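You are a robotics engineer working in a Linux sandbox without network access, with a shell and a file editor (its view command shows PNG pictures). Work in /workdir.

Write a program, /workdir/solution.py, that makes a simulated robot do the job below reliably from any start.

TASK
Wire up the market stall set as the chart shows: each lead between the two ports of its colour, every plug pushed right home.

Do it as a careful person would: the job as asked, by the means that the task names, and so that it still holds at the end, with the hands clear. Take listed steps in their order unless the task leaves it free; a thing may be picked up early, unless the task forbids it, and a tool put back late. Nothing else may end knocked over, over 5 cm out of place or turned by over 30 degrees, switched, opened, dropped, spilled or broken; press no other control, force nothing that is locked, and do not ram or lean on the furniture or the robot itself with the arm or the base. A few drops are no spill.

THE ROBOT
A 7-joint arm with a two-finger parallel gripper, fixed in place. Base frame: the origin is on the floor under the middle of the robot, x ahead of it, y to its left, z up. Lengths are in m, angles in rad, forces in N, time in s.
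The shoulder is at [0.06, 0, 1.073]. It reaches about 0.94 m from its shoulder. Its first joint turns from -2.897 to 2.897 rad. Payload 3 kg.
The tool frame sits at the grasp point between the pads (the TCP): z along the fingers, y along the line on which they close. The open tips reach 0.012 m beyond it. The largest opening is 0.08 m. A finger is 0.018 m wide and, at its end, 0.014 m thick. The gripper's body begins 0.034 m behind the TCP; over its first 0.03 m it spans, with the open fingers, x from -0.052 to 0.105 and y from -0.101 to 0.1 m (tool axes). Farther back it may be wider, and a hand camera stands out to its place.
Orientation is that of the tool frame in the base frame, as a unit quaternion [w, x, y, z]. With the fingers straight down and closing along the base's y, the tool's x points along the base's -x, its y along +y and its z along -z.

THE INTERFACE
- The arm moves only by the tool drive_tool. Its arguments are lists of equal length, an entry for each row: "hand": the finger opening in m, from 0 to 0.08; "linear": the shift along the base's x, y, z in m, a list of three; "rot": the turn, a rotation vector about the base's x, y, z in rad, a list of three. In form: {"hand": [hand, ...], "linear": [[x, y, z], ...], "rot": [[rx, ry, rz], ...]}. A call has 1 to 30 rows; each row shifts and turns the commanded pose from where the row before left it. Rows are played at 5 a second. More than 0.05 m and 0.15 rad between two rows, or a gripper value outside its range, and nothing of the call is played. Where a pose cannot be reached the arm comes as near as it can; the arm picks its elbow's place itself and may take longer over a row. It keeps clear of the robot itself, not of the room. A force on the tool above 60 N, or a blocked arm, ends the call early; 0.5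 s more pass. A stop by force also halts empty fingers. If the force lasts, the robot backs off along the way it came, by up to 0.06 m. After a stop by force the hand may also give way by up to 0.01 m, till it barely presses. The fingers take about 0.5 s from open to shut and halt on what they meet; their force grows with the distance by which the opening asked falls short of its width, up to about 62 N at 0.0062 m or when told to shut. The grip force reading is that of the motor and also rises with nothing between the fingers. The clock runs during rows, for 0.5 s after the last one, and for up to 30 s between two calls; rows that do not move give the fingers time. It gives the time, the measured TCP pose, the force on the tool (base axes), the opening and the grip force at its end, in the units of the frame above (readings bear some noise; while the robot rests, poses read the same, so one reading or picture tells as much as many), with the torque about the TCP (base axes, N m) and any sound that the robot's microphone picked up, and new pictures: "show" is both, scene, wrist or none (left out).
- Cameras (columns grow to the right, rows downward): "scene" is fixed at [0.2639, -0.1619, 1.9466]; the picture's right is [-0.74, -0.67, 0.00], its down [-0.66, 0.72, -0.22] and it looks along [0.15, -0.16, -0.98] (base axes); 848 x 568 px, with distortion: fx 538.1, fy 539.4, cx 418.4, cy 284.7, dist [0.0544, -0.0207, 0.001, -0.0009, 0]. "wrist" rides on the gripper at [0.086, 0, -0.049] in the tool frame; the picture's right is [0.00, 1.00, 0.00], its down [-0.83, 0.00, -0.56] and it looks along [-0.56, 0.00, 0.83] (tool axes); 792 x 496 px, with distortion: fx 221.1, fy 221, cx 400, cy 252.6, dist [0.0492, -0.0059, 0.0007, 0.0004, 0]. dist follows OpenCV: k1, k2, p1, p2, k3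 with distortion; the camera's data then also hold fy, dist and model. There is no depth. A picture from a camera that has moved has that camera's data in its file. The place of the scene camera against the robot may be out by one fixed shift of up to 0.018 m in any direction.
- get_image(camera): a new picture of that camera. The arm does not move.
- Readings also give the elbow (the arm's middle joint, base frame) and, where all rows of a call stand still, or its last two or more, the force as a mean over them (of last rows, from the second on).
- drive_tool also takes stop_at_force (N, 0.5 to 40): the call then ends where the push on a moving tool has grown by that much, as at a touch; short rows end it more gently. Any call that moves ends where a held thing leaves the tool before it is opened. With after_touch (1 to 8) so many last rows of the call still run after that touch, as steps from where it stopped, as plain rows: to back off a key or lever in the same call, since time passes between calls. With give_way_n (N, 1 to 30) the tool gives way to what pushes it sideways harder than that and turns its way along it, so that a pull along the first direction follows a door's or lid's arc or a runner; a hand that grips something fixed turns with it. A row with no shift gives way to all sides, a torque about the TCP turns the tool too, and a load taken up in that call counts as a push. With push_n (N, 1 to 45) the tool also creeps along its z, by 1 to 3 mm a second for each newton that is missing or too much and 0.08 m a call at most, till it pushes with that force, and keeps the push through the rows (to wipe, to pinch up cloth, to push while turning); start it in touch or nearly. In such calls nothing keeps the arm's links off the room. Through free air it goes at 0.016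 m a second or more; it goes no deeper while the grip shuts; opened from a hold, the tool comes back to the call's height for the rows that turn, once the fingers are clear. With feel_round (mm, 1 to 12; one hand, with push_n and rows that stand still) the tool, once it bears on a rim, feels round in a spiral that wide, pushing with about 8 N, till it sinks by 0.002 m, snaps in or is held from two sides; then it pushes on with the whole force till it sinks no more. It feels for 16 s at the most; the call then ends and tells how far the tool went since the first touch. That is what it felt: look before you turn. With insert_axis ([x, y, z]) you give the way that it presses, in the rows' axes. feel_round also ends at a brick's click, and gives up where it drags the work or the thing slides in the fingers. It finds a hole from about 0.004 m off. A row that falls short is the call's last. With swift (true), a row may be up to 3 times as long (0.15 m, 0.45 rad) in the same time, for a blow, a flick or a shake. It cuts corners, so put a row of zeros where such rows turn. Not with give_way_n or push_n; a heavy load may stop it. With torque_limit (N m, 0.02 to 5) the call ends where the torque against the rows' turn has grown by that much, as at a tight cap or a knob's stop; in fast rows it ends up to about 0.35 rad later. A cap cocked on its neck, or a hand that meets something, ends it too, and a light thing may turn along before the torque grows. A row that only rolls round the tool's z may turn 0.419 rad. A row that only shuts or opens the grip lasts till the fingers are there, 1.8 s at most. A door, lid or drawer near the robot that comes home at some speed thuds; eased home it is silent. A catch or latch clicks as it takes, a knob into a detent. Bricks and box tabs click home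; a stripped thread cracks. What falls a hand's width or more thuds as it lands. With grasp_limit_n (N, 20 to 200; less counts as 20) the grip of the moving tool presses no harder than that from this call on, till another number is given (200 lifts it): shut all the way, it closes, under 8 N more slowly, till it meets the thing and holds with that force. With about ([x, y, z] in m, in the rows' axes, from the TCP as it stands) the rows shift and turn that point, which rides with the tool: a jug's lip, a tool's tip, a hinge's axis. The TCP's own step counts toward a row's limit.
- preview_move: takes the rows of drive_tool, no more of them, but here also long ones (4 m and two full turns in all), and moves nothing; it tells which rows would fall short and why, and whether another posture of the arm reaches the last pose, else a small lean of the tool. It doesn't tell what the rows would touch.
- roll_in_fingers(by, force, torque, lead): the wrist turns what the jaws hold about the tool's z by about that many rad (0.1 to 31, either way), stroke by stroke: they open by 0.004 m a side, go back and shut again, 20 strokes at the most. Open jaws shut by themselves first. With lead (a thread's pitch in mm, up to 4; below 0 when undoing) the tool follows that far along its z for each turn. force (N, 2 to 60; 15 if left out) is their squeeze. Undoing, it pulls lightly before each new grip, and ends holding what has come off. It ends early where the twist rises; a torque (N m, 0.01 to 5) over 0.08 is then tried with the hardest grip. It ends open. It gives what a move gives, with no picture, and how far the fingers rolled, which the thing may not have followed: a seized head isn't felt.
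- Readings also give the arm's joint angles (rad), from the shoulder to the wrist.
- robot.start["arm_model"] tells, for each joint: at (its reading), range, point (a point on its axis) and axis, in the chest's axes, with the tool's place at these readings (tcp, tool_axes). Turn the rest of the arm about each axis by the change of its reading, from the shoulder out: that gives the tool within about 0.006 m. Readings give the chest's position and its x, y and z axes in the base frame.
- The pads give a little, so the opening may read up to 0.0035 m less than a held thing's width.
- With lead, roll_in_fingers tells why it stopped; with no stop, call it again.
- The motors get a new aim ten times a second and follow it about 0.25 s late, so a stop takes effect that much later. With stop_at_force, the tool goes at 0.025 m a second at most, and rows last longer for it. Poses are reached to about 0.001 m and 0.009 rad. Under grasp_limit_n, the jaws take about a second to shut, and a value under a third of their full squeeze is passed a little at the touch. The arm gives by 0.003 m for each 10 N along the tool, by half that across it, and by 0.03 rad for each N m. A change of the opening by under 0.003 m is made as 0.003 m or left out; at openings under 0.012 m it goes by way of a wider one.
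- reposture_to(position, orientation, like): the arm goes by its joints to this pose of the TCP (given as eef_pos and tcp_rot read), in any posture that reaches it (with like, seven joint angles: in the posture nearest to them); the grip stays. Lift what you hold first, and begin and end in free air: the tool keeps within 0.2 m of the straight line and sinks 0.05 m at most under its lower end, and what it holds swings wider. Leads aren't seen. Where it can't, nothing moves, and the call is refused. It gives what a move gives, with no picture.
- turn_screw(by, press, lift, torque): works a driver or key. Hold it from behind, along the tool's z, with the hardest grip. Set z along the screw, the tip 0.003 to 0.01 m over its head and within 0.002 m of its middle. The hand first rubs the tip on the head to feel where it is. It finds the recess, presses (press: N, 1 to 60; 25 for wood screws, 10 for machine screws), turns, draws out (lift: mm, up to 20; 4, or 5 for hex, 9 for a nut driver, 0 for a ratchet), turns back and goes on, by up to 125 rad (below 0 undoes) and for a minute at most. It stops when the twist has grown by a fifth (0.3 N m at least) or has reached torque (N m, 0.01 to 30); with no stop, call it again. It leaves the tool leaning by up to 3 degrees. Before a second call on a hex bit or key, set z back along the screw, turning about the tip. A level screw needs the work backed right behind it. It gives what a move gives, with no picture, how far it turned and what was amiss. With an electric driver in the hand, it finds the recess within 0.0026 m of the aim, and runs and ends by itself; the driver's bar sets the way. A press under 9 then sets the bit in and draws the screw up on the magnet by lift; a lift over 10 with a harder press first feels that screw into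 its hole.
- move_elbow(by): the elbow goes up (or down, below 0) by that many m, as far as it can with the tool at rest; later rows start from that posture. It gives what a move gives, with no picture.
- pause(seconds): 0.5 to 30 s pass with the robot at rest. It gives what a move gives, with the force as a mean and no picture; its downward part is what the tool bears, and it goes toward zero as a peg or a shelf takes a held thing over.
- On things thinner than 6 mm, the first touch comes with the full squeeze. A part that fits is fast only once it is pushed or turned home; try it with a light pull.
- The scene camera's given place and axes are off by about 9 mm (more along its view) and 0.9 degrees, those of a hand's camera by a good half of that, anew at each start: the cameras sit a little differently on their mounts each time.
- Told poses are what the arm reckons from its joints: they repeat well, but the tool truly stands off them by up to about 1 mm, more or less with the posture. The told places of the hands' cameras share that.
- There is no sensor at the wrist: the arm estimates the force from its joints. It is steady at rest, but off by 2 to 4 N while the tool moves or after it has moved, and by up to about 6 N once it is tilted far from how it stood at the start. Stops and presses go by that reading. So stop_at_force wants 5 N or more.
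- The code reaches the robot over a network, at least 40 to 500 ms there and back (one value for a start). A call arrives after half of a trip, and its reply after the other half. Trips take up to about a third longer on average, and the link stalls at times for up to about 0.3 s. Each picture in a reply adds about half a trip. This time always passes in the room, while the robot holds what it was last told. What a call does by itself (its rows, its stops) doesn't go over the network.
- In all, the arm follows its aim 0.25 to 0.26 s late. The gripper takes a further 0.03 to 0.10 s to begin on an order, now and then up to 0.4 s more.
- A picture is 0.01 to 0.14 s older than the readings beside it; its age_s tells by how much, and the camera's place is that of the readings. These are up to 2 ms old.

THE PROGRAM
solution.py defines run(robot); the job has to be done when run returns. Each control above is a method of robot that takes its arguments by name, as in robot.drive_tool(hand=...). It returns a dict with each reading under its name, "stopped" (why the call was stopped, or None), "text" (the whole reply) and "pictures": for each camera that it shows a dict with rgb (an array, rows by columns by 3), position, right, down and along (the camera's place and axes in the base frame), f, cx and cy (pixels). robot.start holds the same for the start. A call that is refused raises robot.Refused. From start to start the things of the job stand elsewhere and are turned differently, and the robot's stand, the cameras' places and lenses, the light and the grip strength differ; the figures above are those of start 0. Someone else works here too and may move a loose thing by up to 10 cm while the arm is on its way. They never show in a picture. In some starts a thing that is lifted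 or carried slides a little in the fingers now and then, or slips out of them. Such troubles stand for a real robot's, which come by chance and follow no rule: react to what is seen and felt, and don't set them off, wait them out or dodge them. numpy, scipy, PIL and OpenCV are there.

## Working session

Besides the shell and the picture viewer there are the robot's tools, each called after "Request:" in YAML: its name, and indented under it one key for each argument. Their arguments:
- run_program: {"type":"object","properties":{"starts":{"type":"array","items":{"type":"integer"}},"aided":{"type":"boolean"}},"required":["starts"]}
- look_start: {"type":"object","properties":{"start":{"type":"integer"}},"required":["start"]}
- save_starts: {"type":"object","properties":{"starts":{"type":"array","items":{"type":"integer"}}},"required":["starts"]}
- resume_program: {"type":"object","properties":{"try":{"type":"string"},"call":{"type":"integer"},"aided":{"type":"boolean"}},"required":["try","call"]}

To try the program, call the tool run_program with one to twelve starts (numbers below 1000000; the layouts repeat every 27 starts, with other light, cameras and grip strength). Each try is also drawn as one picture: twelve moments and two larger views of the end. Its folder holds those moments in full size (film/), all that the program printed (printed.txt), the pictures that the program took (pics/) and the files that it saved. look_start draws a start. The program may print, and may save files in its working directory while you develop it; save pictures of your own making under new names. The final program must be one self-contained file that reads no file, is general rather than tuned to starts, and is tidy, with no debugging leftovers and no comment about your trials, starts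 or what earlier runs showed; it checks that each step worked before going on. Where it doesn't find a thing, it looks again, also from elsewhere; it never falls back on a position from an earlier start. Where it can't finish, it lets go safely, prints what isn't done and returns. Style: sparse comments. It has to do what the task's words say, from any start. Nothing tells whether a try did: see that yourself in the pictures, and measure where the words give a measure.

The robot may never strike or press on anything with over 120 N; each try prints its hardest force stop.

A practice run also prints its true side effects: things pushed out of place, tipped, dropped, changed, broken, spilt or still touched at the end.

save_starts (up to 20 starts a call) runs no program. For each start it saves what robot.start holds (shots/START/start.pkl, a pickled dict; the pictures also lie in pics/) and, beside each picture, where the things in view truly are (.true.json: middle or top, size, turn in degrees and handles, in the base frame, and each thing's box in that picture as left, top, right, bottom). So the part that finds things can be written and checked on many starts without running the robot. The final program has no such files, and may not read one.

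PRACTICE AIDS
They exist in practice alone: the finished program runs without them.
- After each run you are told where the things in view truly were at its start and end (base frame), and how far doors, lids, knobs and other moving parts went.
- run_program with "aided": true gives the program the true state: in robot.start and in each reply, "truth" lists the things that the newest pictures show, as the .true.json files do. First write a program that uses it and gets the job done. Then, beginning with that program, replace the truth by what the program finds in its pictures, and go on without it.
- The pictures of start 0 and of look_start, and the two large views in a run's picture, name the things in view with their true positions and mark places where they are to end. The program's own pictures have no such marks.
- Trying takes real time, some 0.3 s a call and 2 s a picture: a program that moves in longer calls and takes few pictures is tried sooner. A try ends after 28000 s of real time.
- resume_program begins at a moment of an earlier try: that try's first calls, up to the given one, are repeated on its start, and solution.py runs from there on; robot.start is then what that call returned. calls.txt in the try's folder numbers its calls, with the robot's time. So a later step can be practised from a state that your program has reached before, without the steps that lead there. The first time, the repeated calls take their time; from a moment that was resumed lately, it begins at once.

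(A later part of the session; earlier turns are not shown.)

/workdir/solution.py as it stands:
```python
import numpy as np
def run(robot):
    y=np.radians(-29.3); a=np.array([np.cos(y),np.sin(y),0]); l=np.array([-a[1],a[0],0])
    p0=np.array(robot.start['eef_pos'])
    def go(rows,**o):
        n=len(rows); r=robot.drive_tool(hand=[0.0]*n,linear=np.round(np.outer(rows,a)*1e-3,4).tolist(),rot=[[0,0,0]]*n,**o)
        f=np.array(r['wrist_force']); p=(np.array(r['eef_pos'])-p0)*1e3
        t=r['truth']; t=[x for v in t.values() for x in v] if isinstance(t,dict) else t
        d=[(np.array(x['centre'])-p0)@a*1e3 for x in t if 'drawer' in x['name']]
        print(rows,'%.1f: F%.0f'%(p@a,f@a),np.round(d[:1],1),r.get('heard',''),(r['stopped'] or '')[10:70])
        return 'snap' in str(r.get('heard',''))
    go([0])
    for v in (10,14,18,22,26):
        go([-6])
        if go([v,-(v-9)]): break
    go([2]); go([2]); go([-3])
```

```bash
cd /workdir && wc -l src/* && cat build.sh && cat ed.py && cat src/10_core* src/40_arm*
```

```text
  217 src/10_core.py
   89 src/20_ports.py
   92 src/25_calib.py
   25 src/30_leads.py
  177 src/35_plugs.py
  170 src/40_arm.py
  199 src/50_survey.py
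  140 src/60_scout.py
  179 src/65_room.py
  108 src/70_socket.py
  380 src/75_fitter.py
   60 src/80_job.py
   25 src/90_dbg.py
 1861 total
cd /workdir; if [ "$1" = clean ]; then cat src/*.py | grep -v '#DBG' | sed -e :a -e '/^\n*$/{$d;N;ba' -e '}' > solution.py; else cat src/*.py > solution.py; fi; python -m pyflakes solution.py 2>/dev/null; python -c "import solution"; wc -l solution.py
def sub(f,old,new):
    p='/workdir/src/'+f; import glob; p=glob.glob(p+'*')[0]; s=open(p).read()
    assert s.count(old)==1,(f,s.count(old),old[:60]); open(p,'w').write(s.replace(old,new))
def between(f,a,b,new):
    import glob; p=glob.glob('/workdir/src/'+f+'*')[0]; s=open(p).read()
    assert s.count(a)==1,(f,s.count(a),a); i=s.index(a); j=s.index(b,i) if b else len(s); open(p,'w').write(s[:i]+new+s[j:])
"""Wires up the stall: each lead goes between the two ports of its colour."""
import itertools
from collections import namedtuple
from functools import cached_property

import cv2
import numpy as np
from scipy.optimize import least_squares
from scipy.spatial.transform import Rotation

UP = np.array([0.0, 0.0, 1.0])

# hue and hue range in degrees, hole in square mm, plug body and nose in m, the rolls at which it goes in
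Kind = namedtuple("Kind", "hue hues hole width height nose rolls", defaults=[(0.0,)])
KINDS = {
    "orange": Kind(21, (11, 35), 143, 0.015, 0.015, 0.013),
    "blue": Kind(218, (195, 250), 103, 0.017, 0.010, 0.009),
    "green": Kind(117, (85, 165), 100, 0.017, 0.010, 0.009),
    "yellow": Kind(45, (35, 72), 143, 0.015, 0.015, 0.013),
    "red": Kind(0, (-30, 11), 48, 0.012, 0.012, 0.010, (0.0, 0.3, -0.3, 0.45, -0.45, 0.58, -0.58)),
}
# the chart's devices and their ports, from left to right
CHART = {"drawer": ["orange"], "printer": ["orange", "blue"], "till": ["blue", "green", "yellow"],
         "reader": ["green"], "modem": ["yellow", "red"], "battery": ["red"]}
SCREWED_DOWN = ("printer", "reader", "modem")
PORT_PITCH = 0.06
BODY = 0.028
CABLE = 0.004
BEVEL = 0.0006
PORT_HEIGHT = 0.040
SEAT_GAP = 0.0013
LEAD_LENGTH = 0.41

# the fingers' lean, their place ahead of the body's rear end and above its underside, and the plug's roll
Hold = namedtuple("Hold", "tilt along lift roll", defaults=[0.0014, 0.0])
TABLE_HOLDS = [Hold(0.55, 0.001), Hold(0.585, -0.004)]
PRESS_HOLDS = [Hold(0.78, -0.001, -0.004), *TABLE_HOLDS]
SPARE_OPENING = 0.007
PAD_GIVE = 0.0013
EMPTY = 0.0007
FIRM_PUSH = 34
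CARRY_HEIGHT = 0.075
SAFE_HEIGHT = 0.32
# how far a device may be left from where it stood
MOST_SHIFT = 0.042
MOST_SWING = np.radians(25)


class Stuck(Exception):
    pass


# ---------------------------------------------------------------- geometry

def heading(yaw):
    return np.array([np.cos(yaw), np.sin(yaw), 0.0])


def bearing(v):
    return float(np.arctan2(v[1], v[0]))


def wrap(angle, period=2 * np.pi):
    return (angle + period / 2) % period - period / 2


def turn(rotvec):
    return cv2.Rodrigues(np.asarray(rotvec, float))[0]


def spin_between(axes, goal_axes):
    return Rotation.from_matrix(goal_axes @ axes.T).as_rotvec()


def frame(yaw, pitch=0.0, roll=0.0):
    """Columns: ahead, left, up. Positive pitch dips the nose."""
    return turn([0, 0, yaw]) @ turn([0, pitch, 0]) @ turn([roll, 0, 0])


def tool_axes(yaw, tilt, roll=0.0):
    """Fingers down, leaning ahead by tilt, with the camera behind them."""
    return frame(yaw, 0.0, roll) @ turn([0, np.pi - tilt, 0])


def box_gap(points, box):
    """Least distance from the points to a box given by two corners; below zero inside it."""
    out = np.maximum(np.subtract(box[0], points), np.subtract(points, box[1]))
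    return (np.linalg.norm(np.maximum(out, 0), axis=-1) + np.minimum(out.max(-1), 0)).min()


def lattice(*ticks):
    return np.array(list(itertools.product(*ticks)), float)


def sample(image, uv):
    uv = np.asarray(uv, np.float32)
    flat = uv.reshape(-1, 2)
    padded = np.zeros((-(-max(len(flat), 1) // 256) * 256, 2), np.float32)
    padded[:len(flat)] = flat
    out = cv2.remap(image, padded.reshape(-1, 256, 2), None, cv2.INTER_LINEAR)
    return out.reshape((-1,) + image.shape[2:])[:len(flat)].reshape(uv.shape[:-1] + image.shape[2:])


def disc(radius):
    return cv2.getStructuringElement(cv2.MORPH_ELLIPSE, (2 * radius + 1, 2 * radius + 1))


# ---------------------------------------------------------------- camera

class Lens:
    """What is learnt about the wrist camera: its error on the mount and its colour cast."""

    def __init__(self):
        self.error = np.zeros(6)
        self.white = None


class View:
    def __init__(self, picture, lens):
        self.lens = lens
        self.rgb = np.asarray(picture["rgb"], np.uint8)
        self.told_place = np.array(picture["position"], float)
        axes = np.column_stack([picture["right"], picture["down"], picture["along"]])
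        self.told_axes = Rotation.from_matrix(axes).as_matrix()
        self.focal = np.array([picture["f"], picture.get("fy", picture["f"])], float)
        self.middle = np.array([picture["cx"], picture["cy"]], float)
        self.dist = np.array(picture.get("dist", np.zeros(5)), float)

    @property
    def place(self):
        return self.told_place + self.told_axes @ self.lens.error[:3]

    @property
    def axes(self):
        return self.told_axes @ turn(self.lens.error[3:])

    def distort(self, n):
        k1, k2, p1, p2, k3 = self.dist
        x, y = n[..., 0], n[..., 1]
        r2 = np.minimum(x * x + y * y, 6.0)
        gain = 1 + r2 * (k1 + r2 * (k2 + r2 * k3))
        return np.stack([x * gain + 2 * p1 * x * y + p2 * (r2 + 2 * x * x),
                         y * gain + p1 * (r2 + 2 * y * y) + 2 * p2 * x * y], -1)

    def to_pixels(self, n):
        return self.distort(n) * self.focal + self.middle

    def to_plane(self, uv):
        target = (np.asarray(uv, float) - self.middle) / self.focal
        n = target.copy()
        for _ in range(10):
            n += 0.9 * (target - self.distort(n))
        return n

    def project(self, points):
        c = (points - self.place) @ self.axes
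        return self.to_pixels(np.clip(c[..., :2] / np.maximum(c[..., 2:], 1e-4), -9, 9))

    def rays(self, uv):
        n = self.to_plane(uv)
        return np.concatenate([n, np.ones_like(n[..., :1])], -1) @ self.axes.T

    def on_level(self, uv, z):
        d = self.rays(uv)
        return self.place + d * (z - self.place[2]) / np.minimum(d[..., 2:], -1e-3)

    def shows(self, uv, margin=2):
        size = np.array(self.rgb.shape[1::-1])
        return np.all((uv > margin) & (uv < size - 1 - margin), -1)

    @cached_property
    def hsv(self):
        rgb = cv2.GaussianBlur(np.float32(self.rgb), (0, 0), 0.6)
        white = grey_of(self.rgb) if self.lens.white is None else self.lens.white
        hsv = cv2.cvtColor(rgb * np.float32(white.mean() / white / 255), cv2.COLOR_RGB2HSV)
        hsv[..., 0] = (hsv[..., 0] + 60) % 360 - 60
        return hsv

    def mask(self, hues, saturation=0.33, fringe=3):
        """Pixels of these hues, without the dim fringe that blur and reflections add."""
        h, s, v = np.moveaxis(self.hsv, -1, 0)
        strong = s * v > np.maximum(0.1, 0.42 * cv2.dilate(s * v, disc(fringe)))
        return np.uint8((h >= hues[0]) & (h < hues[1]) & (s > saturation) & strong)

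    @cached_property
    def leads(self):
        return {colour: np.float32(self.mask(kind.hues)) for colour, kind in KINDS.items()}

    def tint(self, colour, around):
        """1 for the colour as it looks among the given pixels, 0 for any shade of grey."""
        low, high = np.maximum(around.min(0), 0).astype(int), np.maximum(around.max(0), 0).astype(int) + 1
        part = np.s_[low[1]:high[1], low[0]:high[0]]
        pixels = self.rgb[part][self.leads[colour][part] > 0]
        if len(pixels) < 10:
            return np.zeros(self.rgb.shape[:2], np.float32)
        return contrast(self.rgb, np.median(pixels, 0), self.lens.white)


def contrast(rgb, colour, ground):
    weights = colour - ground * (colour @ ground) / (ground @ ground)
    return np.float32(rgb) @ np.float32(weights / max(weights @ colour, 1.0))


def grey_of(rgb):
    """The commonest pale tint in a picture, which is that of the table."""
    px = rgb[::4, ::4].reshape(-1, 3).astype(float)
    px = px[(px.min(1) > 0.7 * px.max(1)) & (px.min(1) > 70) & (px.max(1) < 250)]
    if len(px) < 100:
        return np.ones(3)
    tint = px / px.mean(1, keepdims=True)
    grey = np.median(tint, 0)
    for _ in range(4):
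        gap = np.linalg.norm(tint - grey, axis=1)
        grey = tint[gap <= np.percentile(gap, 40)].mean(0)
    return grey


# ---------------------------------------------------------------- arm

def hand_points():
    """Points on the hand in the tool frame: its body's rounded edges, the box in front, camera and flange."""
    across = np.linspace(-0.101, 0.101, 68)
    half = np.interp(np.abs(across), [0.088, 0.097, 0.101], [0.02, 0.016, 0.01])
    ring = [0.05 * heading(angle) - depth * UP for angle in np.arange(12) * np.pi / 6 for depth in (0.12, 0.2)]
    return np.concatenate(
        [np.column_stack([side * share * half, across, np.full(68, z)])
         for side in (-1, 1) for share, z in ((0.75, -0.034), (1, -0.038), (1, -0.07), (1, -0.1))]
        + [lattice((-0.01, -0.003, 0.003, 0.01), (-0.101, 0.101), np.arange(-0.034, -0.1, -0.005)),
           lattice((-0.053, -0.04), (-0.016, 0, 0.016), (-0.047, -0.066, -0.085)),
           lattice((0.08, 0.088, 0.096), np.linspace(-0.018, 0.018, 5), (-0.051,)),
           lattice((0.111,), np.linspace(-0.018, 0.018, 5), (-0.07,)), ring])


def finger_points(opening):
    across = opening / 2 + np.array([0, 0.007, 0.014])
    return lattice((-0.009, 0, 0.009), np.r_[across, -across], (0.012, 0.002))


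def finger_drop(tilt):
    """How far the lowest corner of a finger lies below the TCP."""
    return 0.009 * abs(np.sin(tilt)) + 0.012 * np.cos(tilt)


HAND = hand_points()
HAND_BODY = ((-0.018, -0.1, -0.1), (0.018, 0.1, -0.034))


class Arm:
    def __init__(self, robot):
        self.robot = robot
        self.lens = Lens()
        self.sounds = []
        self.stall, self.carried = None, np.zeros((0, 3))
        self.note(robot.start)
        self.aim, self.aim_axes = self.place, self.axes
        self.hand = min(0.08, self.width)
        model = robot.start["arm_model"]
        shoulder, elbow, wrist = (np.array(model["point"][i]) for i in (1, 3, 5))
        self.shoulder = shoulder + robot.start["chest position"]
        self.span = np.linalg.norm(elbow - shoulder) + np.linalg.norm(wrist - elbow)
        self.wrist_back = abs((wrist - model["tcp"]) @ model["axis"][6])
        self.wrist_out = np.linalg.norm(np.cross(wrist - model["tcp"], model["axis"][6]))

    def note(self, reply):
        self.reply = reply
        self.place = np.array(reply["eef_pos"], float)
        w, x, y, z = reply["tcp_rot"]
        self.axes = Rotation.from_quat([x, y, z, w]).as_matrix()
        self.width = reply["gripper_width"]
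        self.force = np.array(reply.get("mean force", reply["wrist_force"]), float)
        picture = (reply.get("pictures") or {}).get("wrist")
        self.view = View(picture, self.lens) if picture else None
        if reply.get("heard"):
            self.sounds.append(str(reply["heard"]))
        LOG.append(reply)  #DBG

    def heard(self, sound):
        return any(sound in words for words in self.sounds)

    def reach_left(self, place, axes):
        x, y, z = (place - self.shoulder) @ axes
        return self.span - np.hypot(z - self.wrist_back, np.hypot(x, y) - self.wrist_out)

    def within_reach(self, place, axes):
        while self.reach_left(place, axes) < 0.015:
            place = place - 0.01 * heading(bearing(place - self.shoulder))
        return place

    def easy_tilt(self, place, tilt):
        """Near the shoulder the wrist cannot lean the fingers far ahead."""
        return min(tilt, max(0.1, 2.2 * (np.linalg.norm((place - self.shoulder)[:2]) - 0.36)))

    def clearance(self, place, axes):
        points = np.r_[HAND, finger_points(max(self.hand, self.width)), finger_points(self.hand), self.carried]
        return self.stall.hand_room([place], axes, points) if self.stall else 1.0

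    def poses_along(self, waypoints, step=0.012, swing=0.1, start=None):
        place, axes = start or (self.aim, self.aim_axes)
        for goal, goal_axes in waypoints:
            shift, spin = goal - place, spin_between(axes, goal_axes)
            count = int(max(np.linalg.norm(shift) / step, np.linalg.norm(spin) / swing)) + 1
            for share in np.arange(1, count + 1) / count:
                yield place + share * shift, turn(share * spin) @ axes
            place, axes = goal, goal_axes

    def is_clear(self, waypoints, margin):
        return all(self.clearance(*pose) >= margin for pose in self.poses_along(waypoints))

    def paced(self, waypoints, step, swing):
        """A pose for each row; they lie closer together where the hand is near a device."""
        last = (self.aim, self.aim_axes)
        for pose in self.poses_along(waypoints, step, swing):
            near = min(self.clearance(*pose), self.clearance(*last) + 0.006) < 0.011
            yield from self.poses_along([pose], 0.005, 0.04, last) if near else [pose]
            last = pose

    def rows_through(self, poses):
        """The robot takes rows to four decimals, so they are rounded such that they still add up."""
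        poses = [(self.aim, self.aim_axes), *poses]
        rows = [np.r_[b[0] - a[0], spin_between(a[1], b[1])] for a, b in zip(poses, poses[1:])]
        return np.diff(np.round(np.cumsum([np.zeros(6), *rows], 0), 4), axis=0).round(4)

    def can_follow(self, waypoints):
        rows = self.rows_through(self.poses_along(waypoints, 1.0, 2.0))
        try:
            text = self.robot.preview_move(hand=[self.hand] * len(rows), linear=rows[:, :3].tolist(),
                                           rot=rows[:, 3:].tolist())["text"]
        except self.robot.Refused:
            return False
        dbg("   preview", text[:200])  #DBG
        return "short" not in text

    def follow(self, waypoints, hand=None, step=0.04, swing=0.14, rest=0, look=False, **options):
        """Drives through the waypoints; False if the robot stopped or fell short."""
        narrow = self.hand
        if hand is not None:
            self.hand = round(float(hand), 4)
        rows = np.r_[self.rows_through(self.paced(waypoints, step, swing)), np.zeros((max(rest, 2 * look), 6))]
        # The fingers open only once the hand is well on its way.
        rows = np.c_[rows, np.where(np.arange(len(rows)) < (len(rows) - 3) // 2, min(narrow, self.hand), self.hand)]
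        while len(rows):
            part, rows = rows[:30], rows[30:]
            show = {"show": "wrist"} if look and not len(rows) else {}
            self.note(self.robot.drive_tool(hand=part[:, 6].tolist(), linear=part[:, :3].tolist(),
                                            rot=part[:, 3:6].tolist(), **show, **options))
            dbg_move(self, waypoints, options)  #DBG
            cut_short = bool(self.reply["stopped"]) or "out of reach" in self.reply["text"]
            if cut_short or "push_n" in options:
                self.aim, self.aim_axes, self.view = self.place, self.axes, None
                return not cut_short
            for row in part:
                self.aim, self.aim_axes = self.aim + row[:3], turn(row[3:6]) @ self.aim_axes
        # A stop leaves the robot's own aim unknown; at rest in free air it shows again.
        if look and np.linalg.norm(spin_between(self.aim_axes, self.axes)) > 0.009:
            self.aim_axes = self.axes
        if look and np.linalg.norm(self.aim - self.place) > 0.002:
            self.aim = self.place
        return True

    def go(self, place=None, axes=None, **options):
        return self.follow([(self.aim if place is None else place, self.aim_axes if axes is None else axes)], **options)

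    def look(self, place=None, axes=None, **options):
        self.go(place, axes, look=True, **options)
        return self.picture()

    def picture(self):
        if self.view is None:
            pictures = self.robot.get_image(camera="wrist")["pictures"]
            self.view = View(pictures["wrist"], self.lens)
            LOG.append(dict(self.reply, pictures=pictures))  #DBG
            dbg("   #%d P image" % (len(LOG) - 1))  #DBG
        return self.view

    def unwind(self, place):
        """Goes by the joints to a place in free air, ending with the elbow up and the wrist straight."""
        azimuth = bearing(place - self.shoulder)
        x, y, z, w = Rotation.from_matrix(tool_axes(azimuth, 0.0)).as_quat()
        try:
            self.note(self.robot.reposture_to(position=place.tolist(), orientation=[w, x, y, z],
                                              like=[azimuth, 0.0, 0.0, 2.1, 0.0, 1.0, 0.0]))
        except self.robot.Refused:
            return
        dbg("   #%d unwound" % (len(LOG) - 1), self.reply["joint angles"])  #DBG
        self.aim, self.aim_axes = self.place, self.axes
```

```bash
cd /workdir && cat src/70_socket* src/80_job* src/90_dbg*
```

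```text
# ---------------------------------------------------------------- pushing in

class Socket:
    """Works a held plug into a port. Depths are those of the plug's tip behind the port's face."""

    def __init__(self, arm, mouth, held_tip, hold):
        self.arm, self.mouth, self.held_tip, self.hold = arm, mouth, held_tip, hold
        self.nose, self.width = KINDS[mouth.colour].nose, arm.width
        self.trim, self.rest_force = np.zeros(3), np.clip(arm.force, -3, 3)
        self.depth, self.peak = self.tip[0], 0.0
        arm.sounds.clear()
        self.deepest = 0.003
        for depth in np.arange(0.003, self.nose + 0.015, 0.0005):
            place, axes = self.pose(min(depth, self.nose))
            if arm.stall.hand_room([place], axes) < 0.0005 or arm.reach_left(*self.pose(depth)) < 0.0005:
                break
            self.deepest = depth

    def pose(self, depth, yaw=0.0, pitch=0.0):
        axes = tool_axes(self.mouth.yaw + yaw, self.hold.tilt - pitch, self.hold.roll)
        return self.mouth.at(*(self.trim + [depth, 0, 0])) - axes @ self.held_tip, axes

    @property
    def tip(self):
        return self.mouth.local(self.arm.place + self.arm.axes @ self.held_tip)

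    @property
    def load(self):
        """The hand's force on the port: inward, left and up."""
        return (self.rest_force - self.arm.force) @ self.mouth.axes

    @property
    def snapped(self):
        return self.arm.heard("snap")

    def move(self, depth, yaw=0.0, pitch=0.0, step=0.003):
        self.depth = min(depth, self.deepest)
        done = self.arm.go(*self.pose(self.depth, yaw, pitch), step=step, swing=0.025)
        self.peak = max(self.peak, self.load[0] * (self.tip[0] > 0.002))
        dbg("      d=%.1f" % (depth * 1e3), np.round(self.tip * 1e3, 1), *np.round(self.load, 1), self.arm.reply.get("heard") or "")  #DBG
        return done and abs(self.arm.width - self.width) < 0.0015

    def give_way(self):
        self.trim[1:] -= 0.00012 * (self.load[1:] - np.clip(self.load[1:], -3, 3))

    def line_up(self):
        for depth in np.arange(-0.016, -0.14, -0.015):
            way = [self.pose(depth), self.pose(-0.016), self.pose(-0.008)]
            if self.arm.is_clear(way, 0.001):
                return self.arm.follow(way, step=0.01, swing=0.1)
        return False

    def advance(self, most):
        """Pushes on in small steps, up to the next snap; the farther in the tip is, the harder it may push."""
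        snapped = self.snapped
        while self.snapped == snapped and self.depth < self.deepest and self.tip[0] < self.nose + 0.005:
            spare = np.clip(8 + 5000 * self.tip[0], 8, most) - self.load[0]
            inside = self.tip[0] > 0.003
            if inside:
                self.give_way()
            if spare < 0 or not self.move(max(self.depth, 0) + (np.clip(0.0003 * spare, 0.001, 0.0026) if inside else 0.0017)):
                break

    def enter(self):
        """Eases the tip past the rim and on; where it meets the rim, it tries a little to each side."""
        if not self.line_up():
            return False
        self.trim += 0.8 * np.clip([-0.008, 0, 0] - self.tip, -0.002, 0.002)
        for left, up in 0.002 * np.array([(0, 0), (0, 1), (0, -1), (1, 0), (-1, 0)]):
            centred = self.trim.copy()
            self.trim += [0, left, up]
            if not self.move(-0.003):
                break
            self.trim += 0.7 * np.clip([-0.003, left, up] - self.tip, -0.001, 0.001)
            self.rest_force = np.clip(self.arm.force, -6, 6)
            self.advance(FIRM_PUSH)
            if self.snapped or self.tip[0] > 0.003:
                return True
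            self.move(-0.005)
            self.trim = centred
        self.leave()
        return False

    def leave(self):
        self.move(-0.025, step=0.005)

    def push_home(self, most):
        """Pushes till the plug snaps in, rocking it a little if it binds, and then on to its stop."""
        for yaw, pitch in ((0, -0.07), (0, 0.045), (0.035, 0), (-0.035, 0), (0, 0)):
            if self.snapped or self.load[0] < 8:
                break
            self.give_way()
            further = 0.0002 * np.clip(most - self.load[0], 0, 10) * (self.tip[0] < self.nose + 0.005)
            self.move(self.depth + further, yaw, pitch)
        if self.snapped:
            self.advance(min(self.peak + 10, 1.3 * FIRM_PUSH))
        return self.snapped

    def holds(self):
        """Whether the socket keeps the plug from following the hand to either side."""
        depth, places = self.tip[0] - 0.001, []
        for side in (0.0015, -0.003, 0.0015):
            self.trim[1] += side
            self.move(depth)
            places.append(self.tip[1])
        return places[0] - places[1] < 0.0018


# ---------------------------------------------------------------- the job

def find_ends(fitter, patches):
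    drawer, printer, *_, modem, battery = fitter.stall.ports
    for port, neighbour in ((drawer, printer), (battery, modem)):
        if not fitter.place_loose(port, patches, 3):
            if not fitter.place_loose(port, patches, 1) and port is battery:
                fitter.look_at_battery()
            fitter.look_at_port(port)
        if port.place is None:
            raise Stuck(f"the {port.device}'s port was not found")
        fitter.ends[port.colour] = LooseEnd(fitter, port, neighbour)


def wire_up(fitter):
    stall, battery = fitter.stall, fitter.ends["red"]
    for end in fitter.ends.values():
        end.make_room()
    for _ in range(3):
        colours = [colour for colour in KINDS if stall.free(colour)]
        if colours:
            fitter.sweep(lambda: False)
        while colours:
            colour = fitter.next_lead(colours)
            colours.remove(colour)
            fitter.fit_lead(colour)
        dbg("== inspect 0")  #DBG
        fitter.inspect(stall.ports)
        if all(port.home for port in stall.ports):
            break
        if len(LOG) > 500: break  #DBG
    if not battery.in_place(battery.port):
        battery.put_back()
        fitter.inspect([battery.neighbour])
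    for end in fitter.ends.values():
        if not end.in_place(end.port):
            print(f"Not done: the {end.port.device} is not back in its place.")
    for port in stall.ports:
        if not port.home:
            print(f"Not done: no plug is home in the {port.device}'s {port.colour} port.")


def run(robot):
    arm = Arm(robot)
    dbg_start(arm)  #DBG
    try:
        stall, patches = survey(arm)
        arm.stall, fitter = stall, Fitter(arm, stall)
        STATE.update(stall=stall, arm=arm)  #DBG
        find_ends(fitter, patches)
        wire_up(fitter)
        fitter.travel(stall.at(-0.2, np.clip(stall.local(arm.aim)[1], -0.25, 0.25), 0.25), tool_axes(stall.yaw, 0.1))
    except (Stuck, robot.Refused) as reason:
        print(f"Not done: the stall is not wired up, as {reason}.")
        arm.go(hand=min(arm.width + 0.01, 0.08), rest=2)
        arm.go(arm.aim + 0.08 * UP - 0.04 * arm.aim_axes[:, 2])
    finally:  #DBG
        dbg_end(arm)  #DBG


LOG = []  #DBG
def dbg(*a):  #DBG
    print(*a, file=open("dbg.txt", "a"))  #DBG
def dbg_move(a, wp, options):  #DBG
    r = a.reply  #DBG
    dbg("   #%d t=%.1f" % (len(LOG) - 1, r["time"]), np.round(a.place, 4), "err", np.round((a.place - wp[-1][0]) * 1e3, 1), "F", a.force, "w", a.width, r["grip_force"], "P" if a.view else "", r["stopped"] or "", {k: v for k, v in r.items() if k not in LOG[0] and k not in ("mean force", "truth") and "joints allow" not in k and "stop" not in k} or "")  #DBG
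def dbg_save():  #DBG
    import pickle  #DBG
    out = []  #DBG
    for r in LOG:  #DBG
        r = dict(r)  #DBG
        r["pictures"] = {c: dict(p, rgb=cv2.imencode(".png", p["rgb"])[1]) for c, p in (r.get("pictures") or {}).items()}  #DBG
        out.append(r)  #DBG
    for i in range(0, len(out), 50):  #DBG
        pickle.dump(out[i:i + 50], open("log%02d.pkl" % (i // 50), "wb"))  #DBG
STATE = {}  #DBG
def dbg_start(arm):  #DBG
    np.set_printoptions(suppress=True, linewidth=200)  #DBG
def dbg_end(arm):  #DBG
    import pickle  #DBG
    if STATE:  #DBG
        st = STATE["stall"]  #DBG
        pickle.dump(dict(error=arm.lens.error, white=arm.lens.white, ports=[(p.colour, p.place, p.yaw) for p in st.ports]), open("survey.pkl", "wb"))  #DBG
        dbg("END", "".join(p.colour[0] if p.home else "?" if p.filled else "-" for p in st.ports), arm.reply["time"], len(LOG))  #DBG
    dbg_save()  #DBG
```

```bash
cd /workdir && cat src/75_fitter*
```

```text
# ---------------------------------------------------------------- plugging

# plug: how the plug will lie in the fingers, for a grip from which it can go into its port
Grip = namedtuple("Grip", "place axes opening width plug")


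def cable_between(left, right):
    """Roughly how a lead lies between its left and its right plug."""
    share = np.linspace(0, 1, 50)[:, None]
    weights = np.hstack([(1 - share) ** 3, 3 * share * (1 - share) ** 2, 3 * share ** 2 * (1 - share), share ** 3])
    for pull in np.arange(0.05, 0.3, 0.01):
        points = weights @ [left.at(0), left.at(-pull) + 0.02 * left.axes[:, 1],
                            right.at(-pull) - 0.02 * right.axes[:, 1], right.at(0)]
        if np.linalg.norm(np.diff(points, axis=0), axis=1).sum() > LEAD_LENGTH:
            break
    return points


class Nook:
    """A lying plug and what is round it, as a steep and a close view show them."""

    def __init__(self, scout, plug, views):
        self.arm, self.stall, self.views = scout.arm, scout.stall, views
        self.others = [other for other in scout.lying if other is not plug]
        seen = fit_plug(plug, views, LYING)
        dbg("  plug", np.round(self.stall.local(seen.place) * 1e3 - [0, 0, plug.kind.height * 500], 1), np.round(np.degrees(wrap(seen.angles - [self.stall.yaw, 0, 0])), 1), round(seen.match, 2))  #DBG
        # Shade under a plug makes it seem to dip a little.
        pitch = 0.0 if -0.035 < seen.angles[1] < 0.1 else seen.angles[1]
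        height = self.stall.level + (plug.kind.height + BODY * abs(pitch)) / 2
        self.plug = Plug(plug.colour, np.r_[seen.place[:2], height], [seen.yaw, pitch, 0])
        self.trace = trace_cable(views[0], self.plug, self.stall.level)
        self.own = [seen.corners(0.0012), seen.tail(0.0025)]
        self.own += [point + CORNERS * [0.008, CABLE + 0.003, CABLE + 0.002] @ frame(yaw).T for point, yaw in self.trace]

    def clutter(self, points):
        return occupied(points, self.views, self.own)

    def squared(self, skew, hold):
        """The plug once fingers that close at this angle to it have turned it their way and squeezed it ahead."""
        plug, pivot = self.plug, hold.along + 0.005 + 0.01 * abs(skew)
        middle = plug.at(pivot) + turn(skew * UP) @ (plug.at(BODY / 2 + 0.01 * abs(skew)) - plug.at(pivot))
        return Plug(plug.colour, middle, plug.angles + [skew, 0, 0])

    def grips(self, hold):
        """The grips that can plug it in, then those that can only move it."""
        def grip(point, yaw, tilt, lift, width):
            yaw += np.pi * (abs(wrap(yaw - bearing(point - self.arm.shoulder))) > 1.9)
            place = np.r_[point[:2], self.stall.level + lift + finger_drop(tilt)]
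            return Grip(place, tool_axes(yaw, tilt), max(width + SPARE_OPENING, 0.013), width, None)

        plug, width, over_cable = self.plug, self.plug.kind.width, CABLE + 0.001
        holds = [hold._replace(roll=0.0)]
        if hold.along > 0 and plug.kind.height > 2.5 * CABLE:
            holds.append(Hold(hold.tilt, hold.along + 0.001, over_cable))
        astray = wrap(self.stall.yaw - plug.yaw)
        for skew, way in itertools.product(np.copysign(1, astray) * np.array([0, 0.25, 0.5, -0.3, 0.7]), holds):
            if abs(astray - skew) < 1.7:
                held = self.squared(skew, way)
                yield Grip(*hold_pose(held, way), width + SPARE_OPENING + 0.021 * abs(skew), width, held)
        for tilt in (0.1, 0.5):
            for lift, along in itertools.product((0.002, over_cable), (0.012, 0.022, 0.003)):
                yield grip(plug.at(along), plug.yaw, tilt, lift, width)
            for point, yaw in self.trace[2::3]:
                yield grip(point, yaw, tilt - 0.05, 0.0004, CABLE)

    def room_for(self, place, axes, opening=0.024):
        hand = np.r_[HAND, finger_points(opening)]
        return min(self.stall.hand_room(place + np.outer([0, 0.02, 0.04], UP), axes, hand), self.arm.reach_left(place, axes))

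    def in_jaws(self, place, axes, opening):
        """How much of the leads lies under or between the open fingers, or under the hand."""
        half = opening / 2 + 0.013
        jaws = place + lattice(np.linspace(-0.009, 0.009, 7), np.arange(-half, half, 0.002),
                               np.linspace(-0.004, 0.012, 7)) @ axes.T
        clears_cable = jaws[:, 2].min() > self.stall.level + CABLE
        jaws = jaws[jaws[:, 2] > self.stall.level + 0.0015] + clears_cable * CABLE / 2 * UP
        hand = place + np.r_[HAND, finger_points(opening)] @ axes.T
        return self.clutter(jaws).sum() + 100 * sum(other.gap(hand) < 0.002 for other in self.others)

    def choose_grip(self, hold, misses):
        """The first grip with room for the hand and nothing else in the jaws, or the least hampered."""
        rated = [(max(self.in_jaws(*grip[:3]), 4), order, grip) for order, grip in enumerate(self.grips(hold))
                 if self.room_for(*grip[:3]) > 0.003]
        dbg("  grips", *["%s%d" % ("D" + "k" * int((g.opening - g.width - 0.005) / 0.005) if g.plug else "c" if g.width == CABLE else "b", c) for c, _, g in (rated[:1] + sorted(rated)[misses ** 2 % len(rated):][:1] if rated else [])], "trace", len(self.trace))  #DBG
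        return sorted(rated)[misses ** 2 % len(rated)][2] if rated else None

    def way_out(self, grip):
        """How far to draw the plug back so that nothing lies over it ahead of the fingers."""
        plug = self.plug
        held = (grip.place - plug.place) @ plug.axes[:, 0]
        tip = BODY / 2 + plug.kind.nose
        above = lattice(np.arange(held, tip + 0.003, 0.002), np.arange(-0.014, 0.015, 0.004), np.arange(0.003, 0.04, 0.002))
        found = above[self.clutter(plug.place + above @ plug.axes.T)]
        return min(tip - np.percentile(found[:, 0], 10) + 0.012, 0.09) if len(found) > 3 else 0.0

    def laid_at(self, grip, spot):
        """The tool's pose with the plug laid down on a spot, turned to face the devices."""
        azimuth = bearing(spot - self.arm.shoulder)
        twist = wrap(bearing(np.cross(grip.axes[:, 1], UP)) - azimuth)
        turned = frame(np.clip(twist + wrap(self.stall.yaw - (grip.plug or self.plug).yaw), -1.9, 1.9) - twist)
        return np.r_[(spot + turned @ (grip.place - self.plug.place))[:2], grip.place[2] + 0.0015], turned @ grip.axes

    def free_spot(self, grip, port):
        """A bare place near by and near the port, where the plug can be taken up again."""
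        stall, plug = self.stall, self.plug
        drawn = grip.place - self.way_out(grip) * heading(plug.yaw)
        round_it = lattice(np.arange(-0.04, 0.03, 0.003), np.arange(-0.033, 0.034, 0.003), (0.002, 0.008, 0.016, 0.024))
        fingers = lattice(*[np.arange(-0.015, 0.016, 0.003)] * 2, np.arange(-0.006, 0.025, 0.004))
        sprung = stall.yaw + np.clip(0.7 * wrap(plug.yaw - stall.yaw), -0.9, 0.9)
        spots = []
        for ahead, left in lattice(np.arange(-0.25, -0.06, 0.025), np.arange(-0.1, 0.101, 0.025)):
            spot = stall.at(ahead, stall.local(plug.place)[1] + left, plug.kind.height / 2)
            laid = self.laid_at(grip, spot)
            again = [hold_pose(Plug(plug.colour, spot, [yaw, 0, 0]), TABLE_HOLDS[0]) for yaw in (stall.yaw, sprung)]
            way = np.linalg.norm(spot - plug.place)
            if way < 0.02 or self.room_for(*laid) < 0.008:
                continue
            trouble = (sum(self.room_for(*pose) < 0.012 for pose in again)
                       + sum(other.gap(again[0][0] + HAND @ again[0][1].T) < 0.004 for other in self.others)
                       + self.clutter(np.r_[spot[:2], stall.level] + round_it @ stall.axes.T).sum() / 50
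                       + self.clutter(drawn + 0.025 * heading(bearing(laid[0] - drawn)) + fingers).sum() / 80
                       + 10 * max(0.42 - np.linalg.norm((spot - self.arm.shoulder)[:2]), 0))
            spots.append((trouble + way + 1.5 * np.linalg.norm((spot - port.at(-0.12))[:2]), len(spots), laid))
        return min(spots)[2] if spots else (drawn + 0.0015 * UP, grip.axes)


class Fitter(Scout):
    def __init__(self, arm, stall):
        super().__init__(arm, stall)
        self.ends, self.misses = {}, 0

    def loose(self, colour):
        return sorted((plug for plug in self.lying if plug.colour == colour), key=lambda p: -self.stall.local(p.place)[1])

    def next_lead(self, colours):
        """The first lead of the order in which the fewest plugs have another lead across them."""
        def harm(ends, plugs):
            if len(ends) < 2:
                return 0.0
            cable = cable_between(*ends)
            gaps = [np.linalg.norm((cable - plug.at(0.005))[:, :2], axis=1).min() for plug in plugs]
            return np.exp(-np.square(gaps) / 0.035 ** 2).sum()

        def seated(colour):
            return [Plug(colour, p.at(-BODY / 2), [p.yaw, 0, 0]) for p in self.stall.ports if p.colour == colour]

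        cost = {(a, b): harm(seated(a), self.loose(b)) + 0.8 * harm(self.loose(b), self.loose(a))
                for a, b in itertools.permutations(colours, 2)}
        return min(itertools.permutations(colours), key=lambda order: sum(map(cost.get, itertools.combinations(order, 2))))[0]

    def find_plugs(self, colour):
        def all_found():
            return len(self.loose(colour)) >= len(self.stall.free(colour))

        self.sweep(lambda: self.loose(colour))
        if known := self.loose(colour):
            self.look_down(np.mean([plug.place for plug in known], 0) - 0.045 * self.stall.axes[:, 1] * (len(known) == 1))
        self.sweep(all_found)
        self.sweep(all_found, (0.45, 0.17, -0.17, -0.42), -0.1)
        return self.loose(colour)

    def moves(self, plugs, ports):
        """Plugs with their ports, left to left. First comes the shorter way, unless it crosses the other plug."""
        def left(thing):
            return self.stall.local(thing.place)[1]

        if len(plugs) < 2:
            return [(plugs[0], min(ports, key=lambda port: abs(left(port) - left(plugs[0]))))]
        inward = [left(plugs[0]) - left(ports[0]), left(ports[1]) - left(plugs[1])]
        cost = [np.linalg.norm(plug.place - port.place) + 10 * max(way - 0.02, 0) for plug, port, way in zip(plugs, ports, inward)]
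        return [(plugs[i], ports[i]) for i in np.argsort(cost)]

    def pick(self, grip, onward):
        """Takes hold, provided that the arm can go on from there to the onward pose."""
        arm = self.arm
        # Coming with a little more lean than the grip needs lets the arm turn its wrist over in good time.
        above = (grip.place + 0.02 * UP, grip.axes @ turn([0, -0.08 * bool(grip.plug), 0]))
        rest = [grip[:2], (grip.place + 0.05 * UP, grip.axes), onward]
        if not arm.can_follow(self.route(*above) + rest):
            self.unwind(grip.place)
            if not arm.can_follow(self.route(*above) + rest):
                return False
        if arm.follow(self.route(*above), hand=grip.opening, step=0.025):
            free = arm.force[2]
            arm.go(grip.place + (arm.aim - arm.place) * [1, 1, 0.5], grip.axes, step=0.005, stop_at_force=12)
            if arm.place[2] - grip.place[2] < 0.004:
                if arm.force[2] - free > 5:
                    arm.go(arm.place + 0.0005 * UP)
                arm.go(hand=0.0, rest=3)
                if max(grip.width - 0.0035, EMPTY) < arm.width < grip.width + 0.005:
                    return True
        self.let_go()
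        return False

    def let_go(self):
        arm = self.arm
        across, along = arm.aim_axes.T[1:]
        arm.go(hand=min(max(arm.width, CABLE) + 0.009, 0.08), rest=2)
        arm.carried = arm.carried[:0]
        arm.go(arm.aim + 0.03 * (UP - across * across[2]) - 0.02 * along, step=0.02)

    def lay_down(self, place, axes):
        if self.arm.width > EMPTY and self.arm.follow(self.route(place + 0.02 * UP, axes), step=0.02):
            self.arm.go(place, step=0.005, stop_at_force=8)
        self.let_go()

    def mouth_of(self, port, patches):
        """The port as one view shows it, which shares the errors of the arm's present posture."""
        shifts, weights = [], []
        mates = self.stall.on(*(SCREWED_DOWN if port.device in SCREWED_DOWN else [port.device]))
        for patch, mate in itertools.product(patches, mates):
            eye, rays = mate.local(patch["view"].place), patch["view"].rays(patch["quad"]) @ mate.axes
            shift = (eye - rays * eye[0] / rays[:, :1]).mean(0)
            most = 0.003 if port.device in SCREWED_DOWN else 0.0015
            if np.linalg.norm(shift) < most and abs(mate.local(patch["pose"][:3])[0]) < 4 * most:
                shifts.append(shift)
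                weights.append(1 / (0.04 ** 2 + eye[1] ** 2) ** 2)
        dbg("  sight", [np.round(s[1:] * 1e3, 2).tolist() for s in shifts], [np.round(port.local(p["pose"][:3]) * 1e3, 1).tolist() for p in patches if np.linalg.norm(p["pose"][:3] - port.place) < 0.04])  #DBG
        return port.moved(port.at(*np.average(shifts, 0, weights))) if shifts else None

    def carry_to(self, port, held, hold):
        """Brings the held plug in sight of its port, with its cable hanging off to one side, and finds the mouth."""
        arm, kind = self.arm, KINDS[port.colour]
        axes = tool_axes(port.yaw, hold.tilt)
        loop = np.mean([p.place for p in self.lying + self.stall.ports if p.colour == port.colour and p is not port], 0)
        patches = []
        for left in np.copysign(1, port.local(loop)[1]) * np.array([0.04, -0.04, 0.085, -0.085]):
            place = port.at(-BODY / 2 - kind.nose - 0.025, left, 0.036) - axes @ held
            while arm.clearance(place, axes) < 0.012 or arm.reach_left(place, axes) < 0.008:
                place = place - 0.01 * port.axes[:, 0]
            if not arm.follow(self.route(place, axes), step=0.02, look=True) or arm.width < kind.width - 0.003:
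                return None
            seen = find_patches(arm.view)
            patches += seen
            if mouth := self.mouth_of(port, seen):
                return mouth
            if port.device not in SCREWED_DOWN and self.place_loose(port, patches, 2):
                return port
        return port if port.device in SCREWED_DOWN else None

    def slip_of(self, colour, held, hold):
        """How far the held plug seems to have slid in the fingers, in tool axes; small amounts are not to be trusted."""
        arm = self.arm
        axes = arm.axes @ tool_axes(0.0, hold.tilt).T
        expected = arm.place + arm.axes @ held
        seen = max((fit_plug(Plug(colour, expected + rise * UP, [bearing(axes[:, 0]), 0, 0]), [arm.picture()], HELD)
                    for rise in (0, 0.004, -0.004)), key=lambda fit: fit.match)
        rise = seen.place[2] - expected[2]
        dbg("  held", np.round((seen.place - expected) @ axes * 1e3, 2), np.round(np.degrees(seen.angles[1:]), 1), round(seen.match, 2))  #DBG
        return rise * UP @ arm.axes * (seen.match > 0.55 and abs(rise) > 0.0016)

    def insert(self, held, port, hold):
        """Carries the held plug to its port and pushes it in; False if it is still in the hand or lost."""
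        arm = self.arm
        mouth = self.carry_to(port, held, hold)
        if not mouth:
            return False
        ahead = tool_axes(0.0, hold.tilt)[0]
        tip = held + self.slip_of(port.colour, held, hold) + (BODY / 2 + KINDS[port.colour].nose) * ahead
        socket = Socket(arm, mouth, tip, hold)
        if not socket.enter():
            return False
        port.home = port.snapped = socket.push_home(FIRM_PUSH)
        if not (port.home or socket.holds()):
            socket.leave()
            return False
        arm.go(arm.place)
        self.let_go()
        port.filled, port.roll = True, hold.roll
        if not port.home:
            self.check(port)
        return True

    def press(self, port, plug, most):
        """Takes a plug that stands out of its port and presses it in."""
        arm = self.arm
        port.filled = False
        hold = best_hold(arm, port, PRESS_HOLDS)[0]
        place, axes = hold_pose(plug, hold)
        above = place + 0.025 * frame(port.yaw, 0, hold.roll)[:, 2] - 0.004 * port.axes[:, 0]
        if min(arm.clearance(place, axes), arm.clearance(above, axes)) > -0.001:
            if self.travel(above, axes, hand=plug.kind.width + 0.01, look=True):
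                arm.go(place + (arm.aim - arm.place), axes, step=0.005, stop_at_force=10)
                arm.go(hand=0.0, rest=3)
            if abs(arm.width - plug.kind.width) < 0.003:
                socket = Socket(arm, port, (plug.at(BODY + plug.kind.nose) - arm.place) @ arm.axes, hold)
                socket.advance(most)
                if socket.snapped or not port.snapped:
                    port.snapped = socket.push_home(most)
                port.pressed, port.roll = socket.peak > 8, hold.roll
                arm.go(arm.place)
            self.let_go()
        port.filled = True

    def check(self, port):
        """Looks closely at a port, and presses home a plug that stands out of it."""
        for most in (FIRM_PUSH, FIRM_PUSH, 1.3 * FIRM_PUSH, None):
            plug, gap = self.seated(port, [self.look_at_seat(port, left) for left in (0.06, -0.06)])
            if plug is None:
                return port.vacate()
            port.filled, port.home = True, gap < port.allowed_gap and (port.snapped or not most)
            if port.home or not most:
                return None
            if not self.make_room(port, 0.0):
                self.press(port, plug, most)

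    def make_room(self, port, margin):
        return port.colour in self.ends and not has_room(self.arm, port, margin) and self.ends[port.colour].make_room()

    def look_closely(self, plug, insist):
        stall = self.stall
        if np.linalg.norm(plug.place - self.steep_view.place) > 0.24:
            self.steep_view = self.look_from(plug.place + stall.axes @ [-0.015, -0.045, 0.11], stall.yaw, 0.05)
        yaw = stall.yaw + np.clip(wrap(plug.yaw - stall.yaw), -1.4, 1.4)
        close_view = self.look_from(plug.at(0) + (CARRY_HEIGHT - 0.005) * UP, yaw, 0.5, hand=0.04)
        if insist or fit_plug(plug, [close_view], LYING).match > 0.25:
            return Nook(self, plug, [self.steep_view, close_view])
        return None

    def fit_one(self, plugs, ports, failures):
        """One go at one plug of a lead."""
        for plug, port in self.moves(plugs, ports)[::-1 if failures // 3 % 2 else 1]:
            dbg("  port", self.stall.ports.index(port))  #DBG
            if failures < 2 and self.make_room(port, 0.003):
                return
            nook = self.look_closely(plug, insist=failures % 2)
            if nook is None:
                return
            hold = best_hold(self.arm, port, TABLE_HOLDS)[0]
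            if grip := nook.choose_grip(hold, self.misses):
                self.handle(plug, port, nook, hold, grip)
                return

    def handle(self, plug, port, nook, hold, grip):
        """Takes a plug into its port, or else to where it can be taken better."""
        arm = self.arm
        before_port = hold_pose(Plug(port.colour, port.at(-0.035), [port.yaw, 0, 0]), hold)
        onward = before_port if grip.plug else nook.free_spot(grip, port)
        if not self.pick(grip, onward):
            self.misses += 1
            return
        self.misses = 0
        taken = grip.plug or nook.plug
        held = (taken.place - arm.place) @ arm.axes * [1, 0, 1]
        arm.carried = (np.r_[taken.corners(), [taken.at(BODY + plug.kind.nose)]] - arm.place) @ arm.axes
        if back := nook.way_out(grip):
            dbg("  DRAW%.0f" % (back * 1e3))  #DBG
            arm.go(arm.aim + 0.002 * UP - back * heading(nook.plug.yaw), step=0.008, stop_at_force=12)
        if grip.plug and abs(arm.width + PAD_GIVE - grip.width) < 0.001:
            if self.insert(held, port, hold):
                self.lying.remove(plug)
                return
            dbg("  FAIL")  #DBG
        place, axes = nook.free_spot(grip, port) if grip.plug else onward
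        dbg("  SHIFT" + ("c" if grip.width == CABLE else "b"), np.round(self.stall.local(place)[:2] * 1e3))  #DBG
        self.lay_down(place, axes)
        plug.place = place + axes @ grip.axes.T @ (plug.place - grip.place)
        if grip.plug and port.device not in SCREWED_DOWN:
            self.look_at_port(port)

    def fit_lead(self, colour):
        failures = self.misses = 0
        while failures < 8 and (ports := self.stall.free(colour)):
            dbg("==", colour, failures, "t=%.0f" % self.arm.reply["time"])  #DBG
            plugs = self.find_plugs(colour)
            if not plugs:
                return
            self.fit_one(plugs, ports, failures)
            failures = failures + 1 if self.stall.free(colour) == ports else 0

    def inspect(self, ports):
        stall = self.stall
        ports = sorted(ports, key=lambda port: -stall.local(port.place)[1] * stall.local(self.arm.aim)[1])
        views = [self.look_at_seat(port, 0.0) for port in ports[:-1:2] + ports[-1:]]
        for port in ports:
            nearest = sorted(views, key=lambda view: np.linalg.norm(view.place - port.place))[:2]
            if self.seated(port, nearest)[1] > port.allowed_gap or not port.home:
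                self.check(port)
```

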